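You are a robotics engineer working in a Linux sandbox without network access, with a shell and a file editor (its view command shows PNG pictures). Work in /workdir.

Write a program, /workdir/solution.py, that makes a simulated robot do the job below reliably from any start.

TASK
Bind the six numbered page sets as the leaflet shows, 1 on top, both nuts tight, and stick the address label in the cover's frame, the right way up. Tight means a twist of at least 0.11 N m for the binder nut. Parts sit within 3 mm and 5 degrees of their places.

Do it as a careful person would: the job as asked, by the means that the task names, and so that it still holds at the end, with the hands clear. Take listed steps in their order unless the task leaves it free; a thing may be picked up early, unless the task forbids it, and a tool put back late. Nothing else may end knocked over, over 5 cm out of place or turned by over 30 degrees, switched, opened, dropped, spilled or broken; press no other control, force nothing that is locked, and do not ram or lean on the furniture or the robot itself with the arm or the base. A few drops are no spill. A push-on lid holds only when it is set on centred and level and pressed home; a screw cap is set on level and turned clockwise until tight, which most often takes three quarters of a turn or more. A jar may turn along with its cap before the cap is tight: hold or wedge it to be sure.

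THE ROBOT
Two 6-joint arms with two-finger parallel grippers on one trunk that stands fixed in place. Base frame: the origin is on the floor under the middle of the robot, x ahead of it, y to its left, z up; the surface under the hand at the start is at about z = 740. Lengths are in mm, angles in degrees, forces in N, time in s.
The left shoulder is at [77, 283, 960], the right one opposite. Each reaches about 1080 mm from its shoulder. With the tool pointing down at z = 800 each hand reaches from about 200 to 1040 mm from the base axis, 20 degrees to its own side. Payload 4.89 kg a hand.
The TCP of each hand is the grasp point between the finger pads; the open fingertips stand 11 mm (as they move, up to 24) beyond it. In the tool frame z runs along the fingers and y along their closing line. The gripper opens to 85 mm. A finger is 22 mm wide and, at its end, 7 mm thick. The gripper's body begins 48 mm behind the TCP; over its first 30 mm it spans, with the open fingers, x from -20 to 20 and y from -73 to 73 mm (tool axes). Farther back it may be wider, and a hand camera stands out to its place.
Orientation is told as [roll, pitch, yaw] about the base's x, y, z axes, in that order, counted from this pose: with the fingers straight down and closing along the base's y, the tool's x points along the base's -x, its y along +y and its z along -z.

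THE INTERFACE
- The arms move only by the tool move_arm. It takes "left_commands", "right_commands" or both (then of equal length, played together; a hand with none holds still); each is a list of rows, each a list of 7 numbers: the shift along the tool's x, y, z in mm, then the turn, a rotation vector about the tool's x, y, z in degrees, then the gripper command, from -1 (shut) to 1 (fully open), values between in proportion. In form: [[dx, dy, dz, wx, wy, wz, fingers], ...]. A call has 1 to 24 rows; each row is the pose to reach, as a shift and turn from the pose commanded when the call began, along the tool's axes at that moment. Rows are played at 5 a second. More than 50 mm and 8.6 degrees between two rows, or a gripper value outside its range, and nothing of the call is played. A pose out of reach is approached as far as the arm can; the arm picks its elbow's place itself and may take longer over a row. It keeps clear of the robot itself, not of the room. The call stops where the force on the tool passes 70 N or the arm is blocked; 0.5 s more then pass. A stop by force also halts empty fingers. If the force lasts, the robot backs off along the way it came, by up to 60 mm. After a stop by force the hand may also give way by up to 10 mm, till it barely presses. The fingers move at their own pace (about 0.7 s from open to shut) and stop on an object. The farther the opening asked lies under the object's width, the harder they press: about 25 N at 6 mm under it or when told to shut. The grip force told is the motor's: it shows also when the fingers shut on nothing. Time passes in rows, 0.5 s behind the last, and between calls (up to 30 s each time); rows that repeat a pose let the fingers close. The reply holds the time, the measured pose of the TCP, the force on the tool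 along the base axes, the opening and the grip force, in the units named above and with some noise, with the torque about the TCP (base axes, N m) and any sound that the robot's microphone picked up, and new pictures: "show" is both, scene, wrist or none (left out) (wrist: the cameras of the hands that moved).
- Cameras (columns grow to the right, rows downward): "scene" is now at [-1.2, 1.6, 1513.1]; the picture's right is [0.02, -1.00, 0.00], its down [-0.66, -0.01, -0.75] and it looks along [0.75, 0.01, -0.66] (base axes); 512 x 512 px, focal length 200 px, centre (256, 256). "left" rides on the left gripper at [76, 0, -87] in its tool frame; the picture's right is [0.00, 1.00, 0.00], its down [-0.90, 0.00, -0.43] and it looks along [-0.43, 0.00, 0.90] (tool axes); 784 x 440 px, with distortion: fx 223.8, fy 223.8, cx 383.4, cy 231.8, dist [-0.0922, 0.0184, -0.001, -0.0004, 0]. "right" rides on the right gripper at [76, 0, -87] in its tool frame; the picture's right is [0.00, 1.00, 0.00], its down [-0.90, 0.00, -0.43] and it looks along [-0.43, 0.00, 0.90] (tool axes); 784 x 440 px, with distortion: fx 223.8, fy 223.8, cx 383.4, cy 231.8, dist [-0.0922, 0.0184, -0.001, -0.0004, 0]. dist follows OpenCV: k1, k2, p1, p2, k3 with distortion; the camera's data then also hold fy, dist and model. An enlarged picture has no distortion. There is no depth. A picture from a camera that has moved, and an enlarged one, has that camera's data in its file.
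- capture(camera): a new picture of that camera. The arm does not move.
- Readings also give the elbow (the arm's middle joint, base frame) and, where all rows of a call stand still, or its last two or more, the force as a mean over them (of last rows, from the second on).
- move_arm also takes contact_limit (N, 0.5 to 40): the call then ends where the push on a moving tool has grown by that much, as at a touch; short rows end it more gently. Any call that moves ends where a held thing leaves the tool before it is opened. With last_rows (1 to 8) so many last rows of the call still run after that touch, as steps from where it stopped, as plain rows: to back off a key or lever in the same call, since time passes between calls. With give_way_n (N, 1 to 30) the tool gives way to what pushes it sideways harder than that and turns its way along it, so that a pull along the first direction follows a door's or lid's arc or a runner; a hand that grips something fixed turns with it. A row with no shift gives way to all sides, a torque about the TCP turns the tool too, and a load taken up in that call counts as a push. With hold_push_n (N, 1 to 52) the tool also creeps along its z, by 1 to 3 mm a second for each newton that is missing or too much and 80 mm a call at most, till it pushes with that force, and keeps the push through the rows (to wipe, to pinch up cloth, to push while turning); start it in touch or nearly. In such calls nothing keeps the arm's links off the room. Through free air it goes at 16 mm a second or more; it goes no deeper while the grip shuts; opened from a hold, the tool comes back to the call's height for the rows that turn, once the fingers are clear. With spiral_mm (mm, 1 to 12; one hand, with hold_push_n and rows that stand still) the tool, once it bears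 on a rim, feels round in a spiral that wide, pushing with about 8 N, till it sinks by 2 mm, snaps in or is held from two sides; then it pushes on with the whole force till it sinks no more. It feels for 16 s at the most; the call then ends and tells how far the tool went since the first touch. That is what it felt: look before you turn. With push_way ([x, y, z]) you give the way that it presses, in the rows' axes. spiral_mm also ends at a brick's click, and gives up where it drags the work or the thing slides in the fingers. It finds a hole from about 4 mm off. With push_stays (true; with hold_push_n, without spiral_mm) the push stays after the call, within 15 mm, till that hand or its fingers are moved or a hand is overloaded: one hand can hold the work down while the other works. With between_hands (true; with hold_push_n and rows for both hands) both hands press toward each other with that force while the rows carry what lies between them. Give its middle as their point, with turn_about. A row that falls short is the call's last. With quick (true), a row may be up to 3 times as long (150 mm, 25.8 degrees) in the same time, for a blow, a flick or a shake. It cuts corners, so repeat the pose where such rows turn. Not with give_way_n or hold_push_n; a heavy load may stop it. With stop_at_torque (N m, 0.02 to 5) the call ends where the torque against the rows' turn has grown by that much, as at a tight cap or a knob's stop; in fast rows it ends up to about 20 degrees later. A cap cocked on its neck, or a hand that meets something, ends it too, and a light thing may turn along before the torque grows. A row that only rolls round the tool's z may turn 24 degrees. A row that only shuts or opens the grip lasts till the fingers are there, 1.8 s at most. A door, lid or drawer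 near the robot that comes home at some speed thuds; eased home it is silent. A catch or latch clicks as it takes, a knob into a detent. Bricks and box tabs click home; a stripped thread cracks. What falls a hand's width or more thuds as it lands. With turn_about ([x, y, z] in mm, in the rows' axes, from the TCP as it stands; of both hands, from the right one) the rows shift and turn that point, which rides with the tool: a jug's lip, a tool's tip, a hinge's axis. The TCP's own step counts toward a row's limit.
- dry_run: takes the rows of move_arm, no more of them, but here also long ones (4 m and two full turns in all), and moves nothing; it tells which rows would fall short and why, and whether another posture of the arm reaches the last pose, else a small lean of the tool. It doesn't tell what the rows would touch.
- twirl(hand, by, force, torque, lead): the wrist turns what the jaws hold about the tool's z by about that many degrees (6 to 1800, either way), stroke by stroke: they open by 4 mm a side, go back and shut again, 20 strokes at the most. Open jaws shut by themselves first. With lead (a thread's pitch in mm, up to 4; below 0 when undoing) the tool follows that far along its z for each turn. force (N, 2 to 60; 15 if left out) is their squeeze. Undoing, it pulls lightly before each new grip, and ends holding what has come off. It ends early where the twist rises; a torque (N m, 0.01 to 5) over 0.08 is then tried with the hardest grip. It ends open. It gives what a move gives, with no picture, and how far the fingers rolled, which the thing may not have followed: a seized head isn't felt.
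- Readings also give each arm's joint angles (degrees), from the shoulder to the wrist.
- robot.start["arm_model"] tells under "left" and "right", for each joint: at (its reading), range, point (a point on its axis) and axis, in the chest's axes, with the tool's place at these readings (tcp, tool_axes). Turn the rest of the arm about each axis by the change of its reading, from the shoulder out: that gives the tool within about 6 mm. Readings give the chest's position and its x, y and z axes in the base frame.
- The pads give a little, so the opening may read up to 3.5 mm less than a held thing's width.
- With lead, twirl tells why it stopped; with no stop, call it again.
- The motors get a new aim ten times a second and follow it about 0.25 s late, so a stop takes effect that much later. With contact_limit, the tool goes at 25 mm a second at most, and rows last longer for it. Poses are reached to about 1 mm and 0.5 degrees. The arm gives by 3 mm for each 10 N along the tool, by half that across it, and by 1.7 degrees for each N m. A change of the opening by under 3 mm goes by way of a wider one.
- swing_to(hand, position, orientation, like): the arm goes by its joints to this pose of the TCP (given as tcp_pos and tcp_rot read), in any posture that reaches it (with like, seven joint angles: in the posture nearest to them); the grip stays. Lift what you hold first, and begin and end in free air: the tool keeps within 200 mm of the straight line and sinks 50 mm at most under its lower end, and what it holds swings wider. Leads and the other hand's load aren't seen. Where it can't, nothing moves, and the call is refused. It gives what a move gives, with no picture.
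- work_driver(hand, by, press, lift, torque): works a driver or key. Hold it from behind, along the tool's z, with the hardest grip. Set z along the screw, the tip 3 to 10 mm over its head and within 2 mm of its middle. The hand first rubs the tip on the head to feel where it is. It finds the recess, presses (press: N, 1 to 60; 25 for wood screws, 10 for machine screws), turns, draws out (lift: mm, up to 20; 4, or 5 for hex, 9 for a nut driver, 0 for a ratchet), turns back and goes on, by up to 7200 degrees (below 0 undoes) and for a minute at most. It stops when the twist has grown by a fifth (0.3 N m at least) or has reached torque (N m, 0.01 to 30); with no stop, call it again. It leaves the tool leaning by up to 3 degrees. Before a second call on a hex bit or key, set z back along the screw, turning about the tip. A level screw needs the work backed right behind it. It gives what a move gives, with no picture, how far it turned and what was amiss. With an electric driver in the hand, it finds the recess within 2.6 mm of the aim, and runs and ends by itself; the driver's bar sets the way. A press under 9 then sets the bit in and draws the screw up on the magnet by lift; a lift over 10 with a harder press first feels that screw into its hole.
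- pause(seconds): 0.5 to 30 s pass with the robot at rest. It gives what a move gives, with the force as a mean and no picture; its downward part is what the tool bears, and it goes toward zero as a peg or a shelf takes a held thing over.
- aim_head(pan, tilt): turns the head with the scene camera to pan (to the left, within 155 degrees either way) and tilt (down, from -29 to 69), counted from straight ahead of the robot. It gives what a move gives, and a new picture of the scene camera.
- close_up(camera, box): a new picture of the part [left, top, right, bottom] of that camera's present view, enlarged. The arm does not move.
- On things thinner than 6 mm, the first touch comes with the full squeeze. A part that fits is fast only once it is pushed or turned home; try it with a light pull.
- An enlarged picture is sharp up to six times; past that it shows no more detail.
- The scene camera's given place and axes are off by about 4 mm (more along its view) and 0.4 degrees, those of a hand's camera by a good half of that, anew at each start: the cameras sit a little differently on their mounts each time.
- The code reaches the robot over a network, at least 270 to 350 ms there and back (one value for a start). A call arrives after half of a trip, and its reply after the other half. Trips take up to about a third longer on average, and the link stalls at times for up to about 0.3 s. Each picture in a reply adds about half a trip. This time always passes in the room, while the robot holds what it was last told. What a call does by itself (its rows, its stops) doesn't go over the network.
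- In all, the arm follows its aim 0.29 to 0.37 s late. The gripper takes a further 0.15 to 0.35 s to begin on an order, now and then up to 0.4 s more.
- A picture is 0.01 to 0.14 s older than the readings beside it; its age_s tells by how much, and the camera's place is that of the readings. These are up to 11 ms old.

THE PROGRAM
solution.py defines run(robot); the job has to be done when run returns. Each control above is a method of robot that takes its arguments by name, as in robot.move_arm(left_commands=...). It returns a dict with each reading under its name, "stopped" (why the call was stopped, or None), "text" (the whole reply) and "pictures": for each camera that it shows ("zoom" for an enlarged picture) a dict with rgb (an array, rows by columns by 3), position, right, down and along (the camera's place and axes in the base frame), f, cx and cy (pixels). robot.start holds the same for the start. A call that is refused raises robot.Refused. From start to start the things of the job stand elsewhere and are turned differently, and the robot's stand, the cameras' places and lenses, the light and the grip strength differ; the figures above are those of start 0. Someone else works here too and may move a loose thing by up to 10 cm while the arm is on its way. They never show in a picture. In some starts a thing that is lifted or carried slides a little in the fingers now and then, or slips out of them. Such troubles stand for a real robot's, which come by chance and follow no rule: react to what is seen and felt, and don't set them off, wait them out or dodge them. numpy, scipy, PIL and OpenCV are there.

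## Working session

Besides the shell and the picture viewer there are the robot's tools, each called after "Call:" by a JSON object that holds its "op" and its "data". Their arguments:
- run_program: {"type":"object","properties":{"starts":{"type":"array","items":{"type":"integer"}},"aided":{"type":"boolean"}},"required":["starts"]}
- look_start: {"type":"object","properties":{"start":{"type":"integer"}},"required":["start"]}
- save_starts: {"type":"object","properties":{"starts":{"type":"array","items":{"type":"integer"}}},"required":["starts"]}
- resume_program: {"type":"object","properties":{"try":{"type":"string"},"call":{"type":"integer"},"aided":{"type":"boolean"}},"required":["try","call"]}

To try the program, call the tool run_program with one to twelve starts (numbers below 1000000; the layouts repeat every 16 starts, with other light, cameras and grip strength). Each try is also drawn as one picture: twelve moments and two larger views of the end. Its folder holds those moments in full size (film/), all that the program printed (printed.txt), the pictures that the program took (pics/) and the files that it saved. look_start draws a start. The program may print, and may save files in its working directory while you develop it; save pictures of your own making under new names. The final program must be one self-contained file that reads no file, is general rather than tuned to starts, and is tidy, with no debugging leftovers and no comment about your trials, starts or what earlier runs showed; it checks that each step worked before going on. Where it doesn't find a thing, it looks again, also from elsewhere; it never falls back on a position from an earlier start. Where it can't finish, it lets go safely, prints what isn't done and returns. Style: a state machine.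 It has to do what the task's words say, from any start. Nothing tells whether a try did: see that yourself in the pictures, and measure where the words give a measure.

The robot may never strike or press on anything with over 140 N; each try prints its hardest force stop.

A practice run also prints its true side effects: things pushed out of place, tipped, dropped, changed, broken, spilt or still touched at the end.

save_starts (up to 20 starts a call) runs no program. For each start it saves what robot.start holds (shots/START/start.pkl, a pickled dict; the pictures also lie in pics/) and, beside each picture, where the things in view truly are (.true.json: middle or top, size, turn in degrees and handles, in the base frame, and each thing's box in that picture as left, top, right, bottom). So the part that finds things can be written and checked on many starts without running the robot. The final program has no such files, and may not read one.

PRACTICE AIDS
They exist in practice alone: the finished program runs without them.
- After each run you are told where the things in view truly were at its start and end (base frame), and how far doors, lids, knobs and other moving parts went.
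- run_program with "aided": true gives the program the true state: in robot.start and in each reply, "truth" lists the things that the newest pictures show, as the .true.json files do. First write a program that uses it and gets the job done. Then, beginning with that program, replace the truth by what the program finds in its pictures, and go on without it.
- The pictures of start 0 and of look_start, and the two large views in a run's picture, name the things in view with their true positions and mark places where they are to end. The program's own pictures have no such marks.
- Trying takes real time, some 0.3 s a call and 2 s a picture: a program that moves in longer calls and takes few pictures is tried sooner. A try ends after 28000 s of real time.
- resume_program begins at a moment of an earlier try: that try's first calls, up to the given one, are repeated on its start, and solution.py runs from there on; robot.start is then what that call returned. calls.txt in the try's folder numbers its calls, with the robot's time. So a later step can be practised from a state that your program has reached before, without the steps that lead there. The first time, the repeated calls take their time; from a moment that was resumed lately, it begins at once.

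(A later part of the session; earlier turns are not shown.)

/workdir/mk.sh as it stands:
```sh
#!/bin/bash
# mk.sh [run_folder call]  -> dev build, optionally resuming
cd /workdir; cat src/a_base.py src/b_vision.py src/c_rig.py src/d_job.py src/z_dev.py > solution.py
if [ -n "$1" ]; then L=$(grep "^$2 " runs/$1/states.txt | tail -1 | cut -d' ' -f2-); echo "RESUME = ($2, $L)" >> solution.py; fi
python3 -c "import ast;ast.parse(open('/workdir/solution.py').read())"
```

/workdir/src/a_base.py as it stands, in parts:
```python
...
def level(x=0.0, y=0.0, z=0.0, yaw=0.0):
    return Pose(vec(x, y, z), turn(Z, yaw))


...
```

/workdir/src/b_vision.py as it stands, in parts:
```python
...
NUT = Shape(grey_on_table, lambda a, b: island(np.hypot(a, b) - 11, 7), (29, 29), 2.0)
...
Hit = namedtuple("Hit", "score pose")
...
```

```bash
cd /workdir/runs; for d in 047_start5 047_start50; do echo == $d; grep -n -E '# (SETBACK|found|nut scores|SLIP|LANDED|nut )|T binder nut' $d/log.txt | cut -c1-160 | tail -30; done
```

```text
== 047_start5
444:      T binder nut (655.0, -236.0, 752.0) 130.0 0 [745.0, 758.0]
446:      T binder nut (656.0, -236.0, 747.0) 130.0 0 [740.0, 753.0]
448:      T binder nut (655.0, -236.0, 746.0) 130.0 0 [740.0, 753.0]
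453:      T binder nut (655.0, -235.0, 747.0) 130.0 2 [740.0, 754.0]
456:      T binder nut (655.0, -233.0, 897.0) 130.0 1 [890.0, 904.0]
458:      T binder nut (657.0, -236.0, 750.0) 130.0 1 [743.0, 756.0]
460:      T binder nut (657.0, -236.0, 747.0) 130.0 1 [740.0, 753.0]
469:      T binder nut (659.0, -234.0, 897.0) 130.0 0 [891.0, 904.0]
471:      T binder nut (658.0, -233.0, 754.0) 130.0 0 [748.0, 761.0]
473:      T binder nut (658.0, -233.0, 747.0) 130.0 0 [740.0, 753.0]
475:      T binder nut (658.0, -233.0, 746.0) 130.0 0 [740.0, 753.0]
480:      T binder nut (658.0, -234.0, 747.0) 130.0 2 [740.0, 754.0]
483:      T binder nut (659.0, -235.0, 895.0) 130.0 1 [888.0, 902.0]
485:      T binder nut (658.0, -234.0, 752.0) 130.0 1 [745.0, 759.0]
487:      T binder nut (658.0, -234.0, 747.0) 130.0 1 [740.0, 753.0]
489:      T binder nut (658.0, -234.0, 746.0) 129.0 0 [740.0, 753.0]
494:      T binder nut (658.0, -235.0, 747.0) 130.0 1 [740.0, 753.0]
498:      T binder nut (658.0, -234.0, 896.0) 130.0 1 [889.0, 903.0]
500:      T binder nut (657.0, -234.0, 751.0) 130.0 0 [745.0, 758.0]
502:      T binder nut (657.0, -235.0, 747.0) 130.0 0 [740.0, 753.0]
504:      T binder nut (657.0, -235.0, 746.0) 130.0 0 [740.0, 753.0]
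509:      T binder nut (657.0, -235.0, 747.0) 130.0 1 [740.0, 753.0]
512:      T binder nut (658.0, -233.0, 897.0) 130.0 1 [890.0, 904.0]
514:      T binder nut (659.0, -235.0, 752.0) 130.0 1 [746.0, 759.0]
517:      T binder nut (658.0, -234.0, 746.0) 130.0 0 [740.0, 753.0]
522:      T binder nut (659.0, -235.0, 747.0) 130.0 0 [740.0, 754.0]
526:      T binder nut (657.0, -235.0, 898.0) 130.0 0 [891.0, 904.0]
528:      T binder nut (660.0, -232.0, 750.0) 130.0 0 [743.0, 756.0]
530:      T binder nut (660.0, -233.0, 747.0) 130.0 0 [741.0, 754.0]
532:      T binder nut (660.0, -233.0, 746.0) 130.0 0 [740.0, 753.0]
== 047_start50
473:      T binder nut (832.0, -205.0, 747.0) 87.0 1 [740.0, 753.0]
476:      T binder nut (822.0, -204.0, 897.0) 87.0 1 [890.0, 903.0]
478:      T binder nut (833.0, -206.0, 752.0) 87.0 0 [746.0, 759.0]
480:      T binder nut (832.0, -205.0, 747.0) 87.0 0 [740.0, 753.0]
482:      T binder nut (832.0, -205.0, 746.0) 87.0 0 [740.0, 753.0]
487:      T binder nut (832.0, -207.0, 747.0) 89.0 0 [740.0, 753.0]
491:      T binder nut (823.0, -204.0, 896.0) 89.0 0 [889.0, 903.0]
493:      T binder nut (833.0, -206.0, 752.0) 89.0 0 [745.0, 759.0]
495:      T binder nut (833.0, -205.0, 747.0) 92.0 0 [741.0, 754.0]
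497:      T binder nut (833.0, -205.0, 746.0) 93.0 0 [740.0, 753.0]
502:      T binder nut (832.0, -206.0, 747.0) 100.0 0 [740.0, 753.0]
505:      T binder nut (823.0, -204.0, 897.0) 100.0 1 [891.0, 904.0]
507:      T binder nut (831.0, -205.0, 751.0) 100.0 1 [745.0, 758.0]
509:      T binder nut (832.0, -205.0, 747.0) 100.0 1 [740.0, 753.0]
511:      T binder nut (832.0, -205.0, 746.0) 99.0 0 [740.0, 753.0]
516:      T binder nut (832.0, -206.0, 747.0) 99.0 1 [740.0, 753.0]
518:      T binder nut (832.0, -206.0, 747.0) 98.0 1 [740.0, 753.0]
521:      T binder nut (822.0, -203.0, 898.0) 98.0 1 [891.0, 904.0]
523:      T binder nut (831.0, -206.0, 753.0) 98.0 0 [747.0, 760.0]
525:      T binder nut (831.0, -205.0, 747.0) 98.0 0 [740.0, 753.0]
527:      T binder nut (831.0, -205.0, 746.0) 98.0 0 [740.0, 753.0]
532:      T binder nut (831.0, -205.0, 747.0) 98.0 1 [740.0, 753.0]
535:      T binder nut (823.0, -204.0, 897.0) 98.0 1 [890.0, 903.0]
537:      T binder nut (831.0, -206.0, 754.0) 98.0 1 [747.0, 760.0]
539:      T binder nut (831.0, -206.0, 747.0) 98.0 1 [740.0, 753.0]
541:      T binder nut (831.0, -206.0, 746.0) 98.0 0 [740.0, 753.0]
549:      T binder nut (822.0, -203.0, 897.0) 98.0 1 [890.0, 903.0]
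551:      T binder nut (832.0, -205.0, 751.0) 98.0 1 [745.0, 758.0]
553:      T binder nut (832.0, -205.0, 747.0) 98.0 0 [740.0, 753.0]
555:      T binder nut (832.0, -205.0, 746.0) 98.0 0 [740.0, 753.0]
```

```bash
cd /workdir/runs; for d in 047_start5 047_start50; do echo == $d; grep -n -E '# (SETBACK|found|nut scores|SLIP|LANDED)' $d/log.txt | cut -c1-160 | head -30; grep 'T binder nut' $d/log.txt | awk '$8>60' | cut -c1-100 | head -5; done; head -90 047_start49/log.txt | grep -v '^      T' | cut -c1-200 | tail -50
```

```text
== 047_start5
70:   # nut scores 0.477 0.87 1.357
71:   # found 0 [ 714.17 -102.48  753.  ] 0.0
260:   # SETBACK the nut is not between the fingers
274:   # nut scores 0.483 0.909 1.359
275:   # found 0 [ 652.38 -235.96  753.  ] 0.0
      T binder nut (664.0, -191.0, 751.0) 70.0 90 [735.0, 767.0]
== 047_start50
70:   # nut scores 0.58 0.91 1.376
71:   # found 0 [ 791.76 -147.67  753.  ] 0.0
77:   # SETBACK the nut is not between the fingers
91:   # nut scores 0.555 0.893 1.334
92:   # found 0 [ 839.38 -210.3   753.  ] 0.0
117:   # SLIP 0 [ 834.8 -204.6  916.7] 0.1 True
120:   # LANDED
133:   # nut scores 0.582 0.904 1.393
134:   # found 0 [ 932.81 -110.43  753.  ] 0.0
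145:   # SLIP 1 [ 922.3 -109.5  894.2] 22.6 True
148:   # LANDED
161:   # nut scores 0.498 0.901 1.319
162:   # found 0 [ 923.7 -119.2  753. ] 0.0
451:   # SLIP 1 [ 916.5 -127.   904.8] 20.4 True
454:   # LANDED
467:   # nut scores 0.518 0.909 1.324
468:   # found 0 [ 831.63 -205.69  753.  ] 0.0
      T binder nut (932.0, -106.0, 751.0) -34.0 90 [735.0, 767.0]
20 34.8 pause 
21 34.8 close_up left [672.1, 389.0, 1079.6] [-0.2, -9.8, 0.5]
22 37.3 l 5 [558.8, 421.1, 1219.9] [0.0, -0.2, 0.0] F [-1.1, -0.2, 0.3] T [0.0, -0.04, -0.01] w 85.0 0.0 
23 42.0 r 18 [887.8, 101.2, 894.5] [-23.8, -0.1, 121.0] F [0.7, -0.5, 0.4] T [0.03, -0.01, 0.02] w 85.4 0.0 
24 43.3 pause 
25 43.3 close_up right [887.7, 101.1, 894.4] [-23.9, -0.1, 121.0]
   # tips 4.065 3.31
26 50.0 r 24 [906.8, 71.2, 896.2] [23.9, 0.0, -58.7] F [0.8, 0.1, 0.3] T [0.03, 0.03, -0.01] w 85.4 0.0 
27 51.4 pause 
28 51.4 close_up right [906.8, 71.1, 895.9] [23.9, 0.0, -58.6]
   # tips 3.061 3.877
29 54.6 r 8 [866.6, 70.6, 956.4] [16.1, 25.6, -115.3] F [0.5, 0.7, -0.1] T [-0.01, -0.02, 0.01] w 85.4 0.0 
30 56.0 pause 
31 56.0 close_up right [866.4, 70.4, 956.7] [16.1, 25.6, -115.2]
   # tips 4.111 3.951
32 60.9 r 16 [560.3, -420.3, 1219.5] [0.2, -0.2, 0.2] F [0.3, -0.1, 0.7] T [0.03, 0.03, -0.02] w 85.4 0.1 
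33 60.9 close_up scene
34 60.9 close_up scene
35 60.9 close_up scene
36 60.9 close_up scene
   # candidate 0.827 [ 837.92 -323.18  816.  ] 21.0
37 60.9 close_up scene
38 60.9 close_up scene
39 60.9 close_up scene
40 60.9 close_up scene
   # candidate 2.0 [743.59 -17.58 749.1 ] 0.0
41 69.0 r 15 [697.5, -43.5, 854.6] [14.2, 22.9, -116.7] F [0.4, -0.2, 0.3] T [-0.03, 0.02, -0.02] w 85.4 0.1 
42 70.3 pause 
43 70.3 close_up right [697.7, -43.8, 854.5] [14.3, 23.0, -116.6]
   # nut 1.953 [740.1  -14.86 751.  ]
   # nut scores 0.574 0.927 1.395
   # found 0 [739.95 -15.23 753.  ] 0.0
44 76.2 r 19 [714.9, -30.8, 822.0] [0.0, -25.2, 30.9] F [-0.5, -0.1, 0.3] T [0.0, -0.01, 0.01] w 37.4 0.1 
45 77.3 r 1 [729.7, -22.0, 786.4] [0.0, -25.2, 30.8] F [-0.3, 0.4, 0.8] T [0.01, 0.04, 0.02] w 37.4 0.0 
46 79.0 r 3 [736.7, -17.9, 767.4] [0.0, -25.2, 30.8] F [0.4, -0.7, -0.3] T [0.01, 0.03, 0.03] w 37.4 0.1 
47 81.0 r 2 [736.5, -17.0, 767.3] [0.0, -25.2, 30.8] F [0.5, 0.0, -0.2] T [0.02, 0.01, -0.01] w 0.0 23.9 
   # SETBACK the nut is not between the fingers
== recover after call 47
48 82.8 pause 
49 85.3 r 8 [720.9, -27.5, 878.7] [0.0, -25.2, 30.8] F [0.3, 0.4, 0.3] T [0.0, 0.01, 0.0] w 0.0 22.8 
50 89.2 r 14 [560.5, -418.2, 1220.3] [-0.1, 0.0, -0.2] F [0.4, 0.5, 0.0] T [0.02, -0.01, 0.03] w 0.0 23.7 
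51 89.2 close_up scene
52 89.2 close_up scene
53 89.2 close_up scene
54 89.2 close_up scene
   # candidate 2.0 [ 756.02 -173.62  749.1 ] 0.0
55 95.5 r 17 [705.4, -191.2, 855.6] [14.2, 23.1, -127.8] F [-0.2, -0.2, 0.1] T [-0.03, 0.02, -0.01] w 84.9 0.0 
56 96.8 pause 
57 96.8 close_up right [705.4, -191.2, 855.5] [14.2, 23.2, -127.7]
   # nut 1.963 [ 751.89 -170.62  751.  ]
```

```bash
cd /workdir/runs; sed -n '75,175p' 047_start49/log.txt | grep -v -E '^      T (page|front|clamp|leaf|back|post|addr|label|rack)' | cut -c1-200
```

```text
46 79.0 r 3 [736.7, -17.9, 767.4] [0.0, -25.2, 30.8] F [0.4, -0.7, -0.3] T [0.01, 0.03, 0.03] w 37.4 0.1 
47 81.0 r 2 [736.5, -17.0, 767.3] [0.0, -25.2, 30.8] F [0.5, 0.0, -0.2] T [0.02, 0.01, -0.01] w 0.0 23.9 
   # SETBACK the nut is not between the fingers
== recover after call 47
48 82.8 pause 
49 85.3 r 8 [720.9, -27.5, 878.7] [0.0, -25.2, 30.8] F [0.3, 0.4, 0.3] T [0.0, 0.01, 0.0] w 0.0 22.8 
50 89.2 r 14 [560.5, -418.2, 1220.3] [-0.1, 0.0, -0.2] F [0.4, 0.5, 0.0] T [0.02, -0.01, 0.03] w 0.0 23.7 
51 89.2 close_up scene
52 89.2 close_up scene
53 89.2 close_up scene
54 89.2 close_up scene
   # candidate 2.0 [ 756.02 -173.62  749.1 ] 0.0
55 95.5 r 17 [705.4, -191.2, 855.6] [14.2, 23.1, -127.8] F [-0.2, -0.2, 0.1] T [-0.03, 0.02, -0.01] w 84.9 0.0 
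56 96.8 pause 
57 96.8 close_up right [705.4, -191.2, 855.5] [14.2, 23.2, -127.7]
   # nut 1.963 [ 751.89 -170.62  751.  ]
   # nut scores 0.582 0.897 1.391
   # found 0 [ 751.84 -170.47  753.  ] 0.0
58 102.3 l 19 [747.2, -156.4, 828.0] [-6.2, -13.0, -41.1] F [8.1, 28.1, 7.4] T [-3.96, 1.39, -1.28] w 38.4 0.2 
59 103.5 l 1 [750.2, -159.0, 813.6] [-6.4, -11.6, -40.8] F [10.0, 21.1, 7.5] T [-3.31, 1.91, -0.96] w 38.4 0.1 
   # SETBACK the left arm fell short
== recover after call 59
60 105.3 pause 
61 107.8 l 8 [745.9, -150.5, 900.1] [-2.9, -9.2, -40.4] F [23.4, 20.1, -38.2] T [-1.36, 0.86, -0.56] w 38.4 0.1 
62 110.3 r 8 [682.8, -199.2, 963.3] [15.2, 24.9, -126.7] F [-11.5, -7.1, -7.4] T [0.5, -1.16, 0.33] w 84.9 0.0 
63 114.9 l 18 [557.2, 422.8, 1241.7] [-0.3, -0.2, -0.1] F [0.9, -0.5, -0.7] T [-0.04, -0.01, 0.06] w 38.4 0.1 
   # SETBACK the left arm fell short
== recover after call 63
64 116.8 pause 
65 117.9 l 1 [559.7, 420.4, 1220.3] [0.0, 0.0, -0.1] F [-0.8, 0.7, -0.2] T [0.0, 0.0, 0.02] w 38.4 0.1 
66 122.3 r 17 [560.7, -420.0, 1220.3] [0.0, 0.2, 0.1] F [-0.3, 0.1, -0.6] T [-0.02, 0.0, 0.01] w 84.9 0.1 
67 122.3 close_up scene
68 122.3 close_up scene
69 122.3 close_up scene
70 122.3 close_up scene
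   # candidate 2.0 [ 755.93 -173.64  749.1 ] 0.0
71 128.8 r 17 [705.4, -190.6, 856.4] [14.3, 23.1, -127.7] F [-0.5, -0.1, 0.9] T [0.01, -0.01, -0.03] w 84.9 0.1 
72 130.2 pause 
73 130.2 close_up right [705.5, -190.9, 856.7] [14.3, 23.2, -127.6]
   # nut 1.956 [ 751.47 -170.75  751.  ]
   # nut scores 0.573 0.894 1.399
   # found 0 [ 751.39 -170.56  753.  ] 0.0
74 135.9 l 19 [746.5, -154.1, 824.6] [-5.9, -12.9, -41.0] F [5.6, 28.8, 8.2] T [-3.98, 1.05, -1.13] w 38.4 0.0 
75 137.0 l 1 [747.9, -156.7, 812.7] [-6.3, -11.7, -40.9] F [8.8, 24.0, 5.8] T [-3.55, 1.67, -1.04] w 38.4 0.1 
   # SETBACK the left arm fell short
== recover after call 75
76 138.8 pause 
77 141.5 l 8 [745.0, -148.1, 900.5] [-2.6, -8.7, -40.2] F [23.8, 20.2, -35.6] T [-1.32, 0.84, -0.42] w 38.4 0.1 
78 144.0 r 8 [684.0, -199.8, 962.5] [14.7, 24.9, -127.2] F [-10.4, -10.0, -7.5] T [0.76, -0.91, 0.24] w 84.9 0.1 
79 148.6 l 18 [556.3, 422.7, 1243.9] [0.1, 0.3, -0.1] F [-0.8, -0.2, -0.9] T [-0.04, 0.01, 0.01] w 38.4 0.2 
   # SETBACK the left arm fell short
== recover after call 79
80 150.4 pause 
81 151.6 l 1 [560.3, 420.3, 1220.5] [0.2, -0.1, 0.4] F [-0.7, -0.8, -0.5] T [0.0, -0.03, -0.02] w 38.4 0.1 
82 156.0 r 17 [560.8, -419.2, 1219.8] [0.0, -0.2, 0.1] F [-0.4, -1.3, -0.7] T [0.03, 0.03, -0.02] w 84.9 0.0 
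83 156.0 close_up scene
84 156.0 close_up scene
85 156.0 close_up scene
86 156.0 close_up scene
   # candidate 2.0 [ 756.11 -173.65  749.1 ] 0.0
87 162.4 r 17 [705.0, -191.4, 855.4] [14.1, 23.1, -127.6] F [0.1, 0.0, 0.0] T [0.01, -0.01, -0.03] w 84.9 0.1 
88 163.7 pause 
89 163.7 close_up right [705.0, -191.7, 855.5] [14.2, 23.2, -127.5]
   # nut 1.967 [ 751.59 -170.78  751.  ]
   # nut scores 0.536 0.901 1.391
   # found 0 [ 751.56 -170.71  753.  ] 0.0
90 169.2 l 19 [748.3, -155.4, 826.5] [-5.9, -12.8, -41.0] F [9.7, 27.1, 5.3] T [-3.74, 1.69, -1.23] w 38.4 0.0 
91 170.4 l 1 [750.5, -157.9, 813.6] [-6.0, -11.3, -40.7] F [11.5, 21.5, 7.2] T [-3.28, 1.88, -0.92] w 38.4 0.2 
   # SETBACK the left arm fell short
== recover after call 91
92 172.2 pause 
93 174.8 l 8 [746.2, -149.5, 900.1] [-2.3, -9.4, -40.2] F [23.7, 19.0, -37.4] T [-1.28, 0.72, -0.39] w 38.4 0.0 
94 177.3 r 8 [683.6, -199.6, 962.5] [15.1, 24.7, -126.6] F [-10.6, -7.1, -8.0] T [0.49, -1.12, 0.32] w 84.9 0.1 
95 181.9 l 18 [557.3, 422.9, 1241.9] [-0.1, -0.1, 0.2] F [-0.2, 0.9, -0.3] T [0.01, 0.0, -0.01] w 38.4 0.0 
   # SETBACK the left arm fell short
== recover after call 95
96 183.7 pause 
97 184.8 l 1 [559.7, 420.4, 1221.0] [0.1, 0.0, 0.1] F [0.0, 0.0, 0.1] T [0.02, -0.03, -0.02] w 38.4 0.1 
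98 189.2 r 17 [560.4, -419.3, 1219.9] [0.0, -0.2, 0.0] F [-0.1, 0.3, 0.2] T [0.0, 0.01, -0.01] w 84.9 0.0 
99 189.2 close_up scene
100 189.2 close_up scene
101 189.2 close_up scene
102 189.2 close_up scene
   # candidate 2.0 [ 755.88 -173.79  749.1 ] 0.0
103 195.6 r 17 [704.0, -190.6, 854.8] [14.1, 22.9, -127.5] F [0.9, -0.3, -0.3] T [-0.01, -0.01, -0.04] w 84.9 0.2 
104 196.9 pause 
105 196.9 close_up right [704.1, -190.9, 854.9] [14.2, 23.0, -127.4]
   # nut 1.969 [ 751.71 -170.79  751.  ]
   # nut scores 0.611 0.906 1.397
   # found 0 [ 751.45 -170.44  753.  ] 0.0
106 202.6 l 19 [744.5, -155.8, 828.3] [-6.2, -13.5, -40.9] F [7.6, 31.6, 9.0] T [-4.3, 1.25, -1.24] w 38.4 0.0 
107 204.0 l 1 [746.8, -158.6, 812.7] [-6.7, -12.2, -41.0] F [10.8, 25.2, 5.5] T [-3.7, 1.81, -1.06] w 38.4 0.0 
   # SETBACK the left arm fell short
== recover after call 107
108 205.8 pause 
109 208.3 l 8 [744.0, -150.1, 898.7] [-2.6, -9.5, -40.5] F [24.8, 20.6, -37.9] T [-1.43, 0.83, -0.5] w 38.4 0.2 
110 210.9 r 8 [683.1, -200.2, 962.5] [14.7, 24.9, -126.9] F [-10.3, -9.8, -7.9] T [0.8, -1.04, 0.33] w 84.9 0.2 
111 215.5 l 18 [555.7, 422.7, 1243.8] [0.0, 0.0, -0.2] F [-0.6, -0.2, 0.7] T [0.0, -0.01, 0.01] w 38.4 0.1 
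   # SETBACK the left arm fell short
== recover after call 111
112 217.3 pause 
```

```bash
cd /workdir/dev; cat mock.py; cat truth.py | head -40; cat ed.py
```

```text
import sys,time,pickle,inspect as insp
exec(''.join(open('/workdir/src/'+f).read() for f in('a_base.py','b_vision.py','c_rig.py','d_job.py')))
from truth import *
np.set_printoptions(precision=0,suppress=True,linewidth=200)
def NOTE(*a): pass
def state():
    return [f.function for f in insp.stack(0) if f.function in STATES_][0]
STATES_='survey calibrate pick_sheet thread_sheet check_sheet find_feeder pick_bar set_bar pick_nut set_nut turn_nut peel_label lay_label press_label inspect recover finish'.split()
class Mock:
    class Refused(Exception): pass
    def __init__(s,n):
        s.start=pickle.load(open('/workdir/shots/%d/start.pkl'%n,'rb')); s.r={k:v for k,v in s.start.items() if k!='pictures'}; s.r['stopped']=None
        s.drag=np.zeros(3); s.t=0; s.strokes=0; s.worst={}; s.n=n; s.calls=0; s.looks=0; s.z=0
    def flag(s,kind,v):
        k=(state(),kind); s.worst[k]=min(s.worst.get(k,1e9),round(v))
    def move_arm(s,left_commands=None,right_commands=None,**o):
        h=LEFT if left_commands else RIGHT; rows=left_commands or right_commands; rig=s.job.rig; st=state()
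        assert 1<=len(rows)<=24
        p0=rig.pose(h); prev=p0; k=3 if o.get('quick') else 1
        O=rig.pose(other(h)); so=hand_spheres(rig.opening[other(h)]); co=O.p+so[:,:3]@O.R.T
        for r in rows:
            p=p0@Pose(vec(*r[:3]),turn(vec(*r[3:6]),1)); d=prev.inverse()@p; tv=turn_vector(d.R)
            if norm(d.p)>50*k or (norm(tv)>8.6*k): s.flag('ROWLIMIT',-norm(tv))
            sp,j7,_=posture(h,p)
            if sp<3: s.flag('reach',sp)
            if abs(j7)>173: s.flag('spin',175-abs(j7))
            op=(r[6]+1)*42.5
            for name,b in rig.obstacles.items():
                if st in('pick_sheet',) and name=='rack' or st in('thread_sheet','pick_sheet','set_bar','set_nut','turn_nut','lay_label','press_label') and name in('stack','posts') or st=='peel_label' and name=='label': sph=hand_spheres(op); sph=sph[sph[:,3]>10]
                else: sph=hand_spheres(op)
                g=b.gap(p.p+sph[:,:3]@p.R.T,sph[:,3])
                if g<6: s.flag(name,g)
            w=p.at(0,0,-242); ww=w-SHOULDER[h]; sw=math.atan2(ww[1],ww[0])-math.asin(WRIST_ASIDE[h]/max(norm(ww[:2]),200)); ac=vec(-math.sin(sw),math.cos(sw),0); lk=np.cross(ac,p.R[:,2]); lk/=norm(lk)
            if (w+100*lk)[2]-40-740<30: s.flag('wrist1',(w+100*lk)[2]-780)
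            sph=hand_spheres(op); c=p.p+sph[:,:3]@p.R.T
            g=(np.linalg.norm(c[:,None]-co[None],axis=2)-sph[:,3][:,None]-so[:,3][None]).min()
            if g<25: s.flag('HANDS',g)
            prev=p
        s.t+=len(rows)*0.2+1; s.calls+=1
        s.r[h+'_tcp_pos']=list(p.p); s.r[h+'_tcp_rot']=list(Rotation.from_matrix(p.R@FINGERS_DOWN).as_euler('xyz',degrees=True))
        w={'pick_sheet':2.3,'thread_sheet':2.3,'pick_bar':17.7,'set_bar':17.7,'pick_nut':23,'set_nut':23,'turn_nut':23}.get(st,0.3)
        s.r[h+'_width']=max(op,w) if op<1 else op; s.r['stopped']=None
        if 'contact_limit' in o and (st in('set_nut','set_bar','lay_label') and p0.p[2]-p.p[2]>9 or st.startswith('pick') and o['contact_limit']==3): s.r['stopped']='touch'
        if s.r['stopped'] and 'gauge_nut' in [f.function for f in insp.stack(0)]: s.r[h+'_tcp_pos'][2]+=4
        if 'hold_push_n' in o and st.startswith('pick'): s.drag+=p.p-p0.p
        s.r['text']=''
        s.r[h+'_contact_force']=[0,0,0]; s.r[h+'_ft_torque']=[0,0,0]
        if 'stop_at_torque' in o:
            s.strokes+=1
            if s.strokes%10==0:
                s.r['stopped']='torque'; s.z=1; s.r[h+'_tcp_pos']=list(p0.p); s.r[h+'_tcp_rot']=list(Rotation.from_matrix(p0.R@FINGERS_DOWN).as_euler('xyz',degrees=True))
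        if op>1: s.z=0
        if s.z or st=='turn_nut' and op<1 and s.job.turned[s.job.side()]>2100: s.r[h+'_ft_torque']=[0,0,0.3]
        return dict(s.r)
    def pause(s,seconds): return dict(s.r)
    def aim_head(s,**k): return dict(s.r,pictures={'scene':s.start['pictures']['scene']})
    def close_up(s,camera,box):
        s.looks+=1; s.t+=0.6
        return {'pictures':{'zoom':dict(s.start['pictures'][camera],rgb=np.zeros((20,20,3),np.uint8))}}
def run1(n):
    global find,find_holes,find_post_tips,find_rack,fit_mount
    lab,nuts,bar,B,lf=L[n]; m=Mock(n); j=m.job=Job(m)
    def find(pic,shape,plane,reach,angles=(0,),count=1):
        z=plane.p[2]
        if shape is BINDER: return [Hit(1,level(*B,z))]
        if shape is LEAFLET: return [Hit(1,level(lf[0],lf[1],740,lf[2]+90)@level(-96))]
        if shape is BAR and count>1: return [Hit(2,level(bar[0],bar[1],z,bar[2]).moved(m.drag))]
        if shape is NUT and count>1: return [Hit(2,level(*nuts[len(j.turned)],z))]
        if shape is LABEL and count>1: return [Hit(2,level(lab[0],lab[1],z,lab[2]+90))]
        return [Hit(2,plane)]
    find_holes=lambda pic,plane,*a:plane
    find_post_tips=lambda pic,posts,*a:[posts.at(0,-40,0),posts.at(0,40,0)]
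    find_rack=lambda *a:(level(B[0]-120,B[1]+290,800),[3,1,4,0,5,2,6])
    fit_mount=lambda s,p:(level(),p)
    t=time.time(); j.run()
    print(n,m.drag,'t',round(m.t),'calls',m.calls,'looks',m.looks,'cpu',round(time.time()-t),m.worst)
if __name__=='__main__':
    for n in map(int,sys.argv[1:]) if sys.argv[1:] else range(16): run1(n)
import glob
# layout: label, nuts, bar, binder, leaflet
L={0:((882,-410,-88),[(714,-234),(956,-254)],(695,-38,-96),(810,0),(1083,18,-91)),
1:((835,-320,-69),[(740,-15),(751,-170)],(1001,58,109),(860,100),(1165,26,-88)),
2:((855,-332,-94),[(792,-148),(933,-111)],(688,8,-98),(810,50),(1117,-16,-80)),
3:((869,-389,-84),[(721,-178),(788,-243)],(921,-261,-22),(810,0),(1085,50,-90)),
4:((872,-302,-59),[(678,-109),(679,-270)],(772,-367,-105),(810,0),(1156,87,-79)),
5:((889,-350,-112),[(653,-236),(714,-103)],(840,-222,-5),(810,0),(1137,75,-71)),
6:((810,-345,-94),[(826,-108),(849,-242)],(864,-174,7),(810,50),(1105,98,-106)),
7:((771,-290,-98),[(726,-78),(778,-123)],(705,33,58),(810,50),(1032,-91,-96)),
8:((851,-256,-104),[(722,-109),(889,-136)],(683,-249,-51),(810,50),(1099,-66,-87)),
9:((874,-375,-105),[(752,-391),(816,-231)],(712,-232,72),(810,0),(1115,-70,-109)),
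10:((743,-595,-75),[(765,-377),(843,-450)],(931,-78,104),(810,-200),(1147,-293,-85)),
11:((751,-423,-68),[(722,-148),(788,-271)],(940,-258,-20),(860,-50),(1203,7,-101)),
12:((876,-253,-89),[(715,-287),(832,-223)],(752,-115,1),(810,50),(1054,141,-90)),
13:((786,-387,-98),[(846,-174),(850,-261)],(656,-106,-123),(810,0),(1092,68,-85)),
14:((724,-498,-78),[(702,-345),(807,-263)],(945,-340,67),(860,-100),(1165,-19,-70)),
15:((847,-417,-75),[(771,-440),(771,-378)],(707,-574,-107),(810,-100),(1118,-41,-109))}
SURV={int(d.split('start')[1])%16:sorted(glob.glob(d+'/pics/*zoom.png')) for d in glob.glob('/workdir/runs/024_*')+glob.glob('/workdir/runs/025_*')}
def sub(p,pairs):
    p='/workdir/src/'+p
    s=open(p).read()
    for a,b in pairs:
        if isinstance(a,tuple):
            assert s.count(a[0])==1,(p,a,s.count(a[0]))
            i=s.index(a[0]); j=s.index(a[1],i) if a[1] else len(s); s=s[:i]+b+s[j:]
        else:
            assert s.count(a)==1,(p,a,s.count(a)); s=s.replace(a,b)
    open(p,'w').write(s)
```

```bash
cd /workdir/dev; python3 - <<'E'
s=open('mock.py').read()
s=s.replace("pick_nut set_nut turn_nut","pick_nut right_nut set_nut turn_nut")
s=s.replace("global find,find_holes,","global find_nut,find,find_holes,")
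s=s.replace("    find_holes=lambda","""    TILT=int(os.environ.get('TILT',0)); m.righted={}
    def find_nut(pic,top):
        return (0 if len(j.turned) in m.righted else TILT), top
    _pr=j.plan_rolls
    def plan_rolls():
        r=_pr(); m.righted[len(j.turned)]=r[0].p[:2]; return r
    j.plan_rolls=plan_rolls
    find_holes=lambda""")
s=s.replace("if shape is NUT and count>1: return [Hit(2,level(*nuts[len(j.turned)],z))]","if shape is NUT and count>1: return [Hit(2,level(*m.righted.get(len(j.turned),nuts[len(j.turned)]),z))]\n        if shape is NUT and reach==50: return [Hit(0,plane)]")
s=s.replace("'pick_nut':23,","'pick_nut':23,'right_nut':23,").replace("import sys,","import os,sys,")
s=s.replace("st in('set_nut','set_bar','lay_label') and","st in('set_nut','set_bar','lay_label') and")
open('mock.py','w').write(s)
s=open('../src/z_dev.py').read()
s=s.replace("pick_nut set_nut","pick_nut right_nut set_nut")
open('../src/z_dev.py','w').write(s)
E
(timeout 550 python3 mock.py 0 1 2 3 4 5 6 7 > /tmp/m1.txt 2>&1 & timeout 550 python3 mock.py 8 9 10 11 12 13 14 15 > /tmp/m2.txt 2>&1; wait); cat /tmp/m1.txt /tmp/m2.txt | cut -c1-400
```

```text
The binder is bound and labelled.
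0 [-35. -61.  -0.] t 850 calls 317 looks 82 cpu 14 {('thread_sheet', 'wrist1'): 15, ('pick_sheet', 'rack'): 5, ('set_nut', 'cradle'): 6, ('peel_label', 'feeder'): 5, ('lay_label', 'HANDS'): 15}
The binder is bound and labelled.
1 [-138. -197.    0.] t 956 calls 357 looks 87 cpu 17 {('thread_sheet', 'wrist1'): 14, ('pick_sheet', 'rack'): 5, ('peel_label', 'feeder'): 5, ('lay_label', 'HANDS'): 19}
The binder is bound and labelled.
2 [-35.  61.   0.] t 918 calls 346 looks 82 cpu 16 {('thread_sheet', 'wrist1'): 15, ('pick_sheet', 'rack'): 5, ('peel_label', 'feeder'): 5, ('lay_label', 'HANDS'): 17}
The binder is bound and labelled.
3 [0. 0. 0.] t 832 calls 311 looks 77 cpu 8 {('thread_sheet', 'wrist1'): 15, ('pick_sheet', 'rack'): 5, ('set_nut', 'cradle'): 6, ('peel_label', 'feeder'): 5, ('lay_label', 'HANDS'): 15}
The binder is bound and labelled.
4 [0. 0. 0.] t 826 calls 310 looks 77 cpu 8 {('thread_sheet', 'wrist1'): 15, ('pick_sheet', 'rack'): 5, ('set_nut', 'cradle'): 6, ('peel_label', 'feeder'): 5, ('lay_label', 'HANDS'): 15}
The binder is bound and labelled.
5 [0. 0. 0.] t 832 calls 311 looks 77 cpu 8 {('thread_sheet', 'wrist1'): 15, ('pick_sheet', 'rack'): 5, ('set_nut', 'cradle'): 6, ('peel_label', 'feeder'): 5, ('lay_label', 'HANDS'): 15}
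The binder is bound and labelled.
6 [0. 0. 0.] t 878 calls 337 looks 77 cpu 7 {('thread_sheet', 'wrist1'): 15, ('pick_sheet', 'rack'): 5, ('peel_label', 'feeder'): 5, ('lay_label', 'HANDS'): 17}
The binder is bound and labelled.
7 [-35.  61.   0.] t 917 calls 346 looks 82 cpu 12 {('thread_sheet', 'wrist1'): 15, ('pick_sheet', 'rack'): 5, ('set_nut', 'cradle'): 6, ('peel_label', 'feeder'): 5, ('lay_label', 'HANDS'): 17}
The binder is bound and labelled.
8 [0. 0. 0.] t 889 calls 340 looks 77 cpu 8 {('thread_sheet', 'wrist1'): 15, ('pick_sheet', 'rack'): 5, ('peel_label', 'feeder'): 5, ('lay_label', 'HANDS'): 17}
The binder is bound and labelled.
9 [0. 0. 0.] t 819 calls 309 looks 77 cpu 8 {('thread_sheet', 'wrist1'): 15, ('pick_sheet', 'rack'): 5, ('set_nut', 'cradle'): 6, ('peel_label', 'feeder'): 5, ('lay_label', 'HANDS'): 15}
The binder is bound and labelled.
10 [  12. -325.    0.] t 854 calls 316 looks 82 cpu 12 {('thread_sheet', 'wrist1'): 16, ('pick_sheet', 'rack'): 5, ('pick_bar', 'cradle'): 6, ('set_nut', 'cradle'): 6, ('peel_label', 'feeder'): 5, ('lay_label', 'HANDS'): 14}
The binder is bound and labelled.
11 [0. 0. 0.] t 945 calls 368 looks 77 cpu 8 {('thread_sheet', 'wrist1'): 15, ('pick_sheet', 'rack'): 5, ('peel_label', 'feeder'): 5, ('lay_label', 'HANDS'): 15}
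The binder is bound and labelled.
12 [-35. -61.   0.] t 907 calls 345 looks 82 cpu 16 {('thread_sheet', 'wrist1'): 15, ('pick_sheet', 'rack'): 5, ('peel_label', 'feeder'): 5, ('lay_label', 'HANDS'): 17}
The binder is bound and labelled.
13 [0. 0. 0.] t 819 calls 309 looks 77 cpu 7 {('thread_sheet', 'wrist1'): 15, ('pick_sheet', 'rack'): 5, ('set_nut', 'cradle'): 6, ('peel_label', 'feeder'): 5, ('lay_label', 'HANDS'): 15}
The binder is bound and labelled.
14 [0. 0. 0.] t 874 calls 336 looks 77 cpu 8 {('thread_sheet', 'wrist1'): 15, ('pick_sheet', 'rack'): 5, ('peel_label', 'feeder'): 5, ('lay_label', 'HANDS'): 14}
The binder is bound and labelled.
15 [0. 0. 0.] t 820 calls 307 looks 77 cpu 7 {('thread_sheet', 'wrist1'): 16, ('pick_sheet', 'rack'): 5, ('set_nut', 'cradle'): 6, ('peel_label', 'feeder'): 5, ('lay_label', 'HANDS'): 14}
```

```bash
cd /workdir; ./mk.sh; wc -l solution.py
```

```text
1645 solution.py
```

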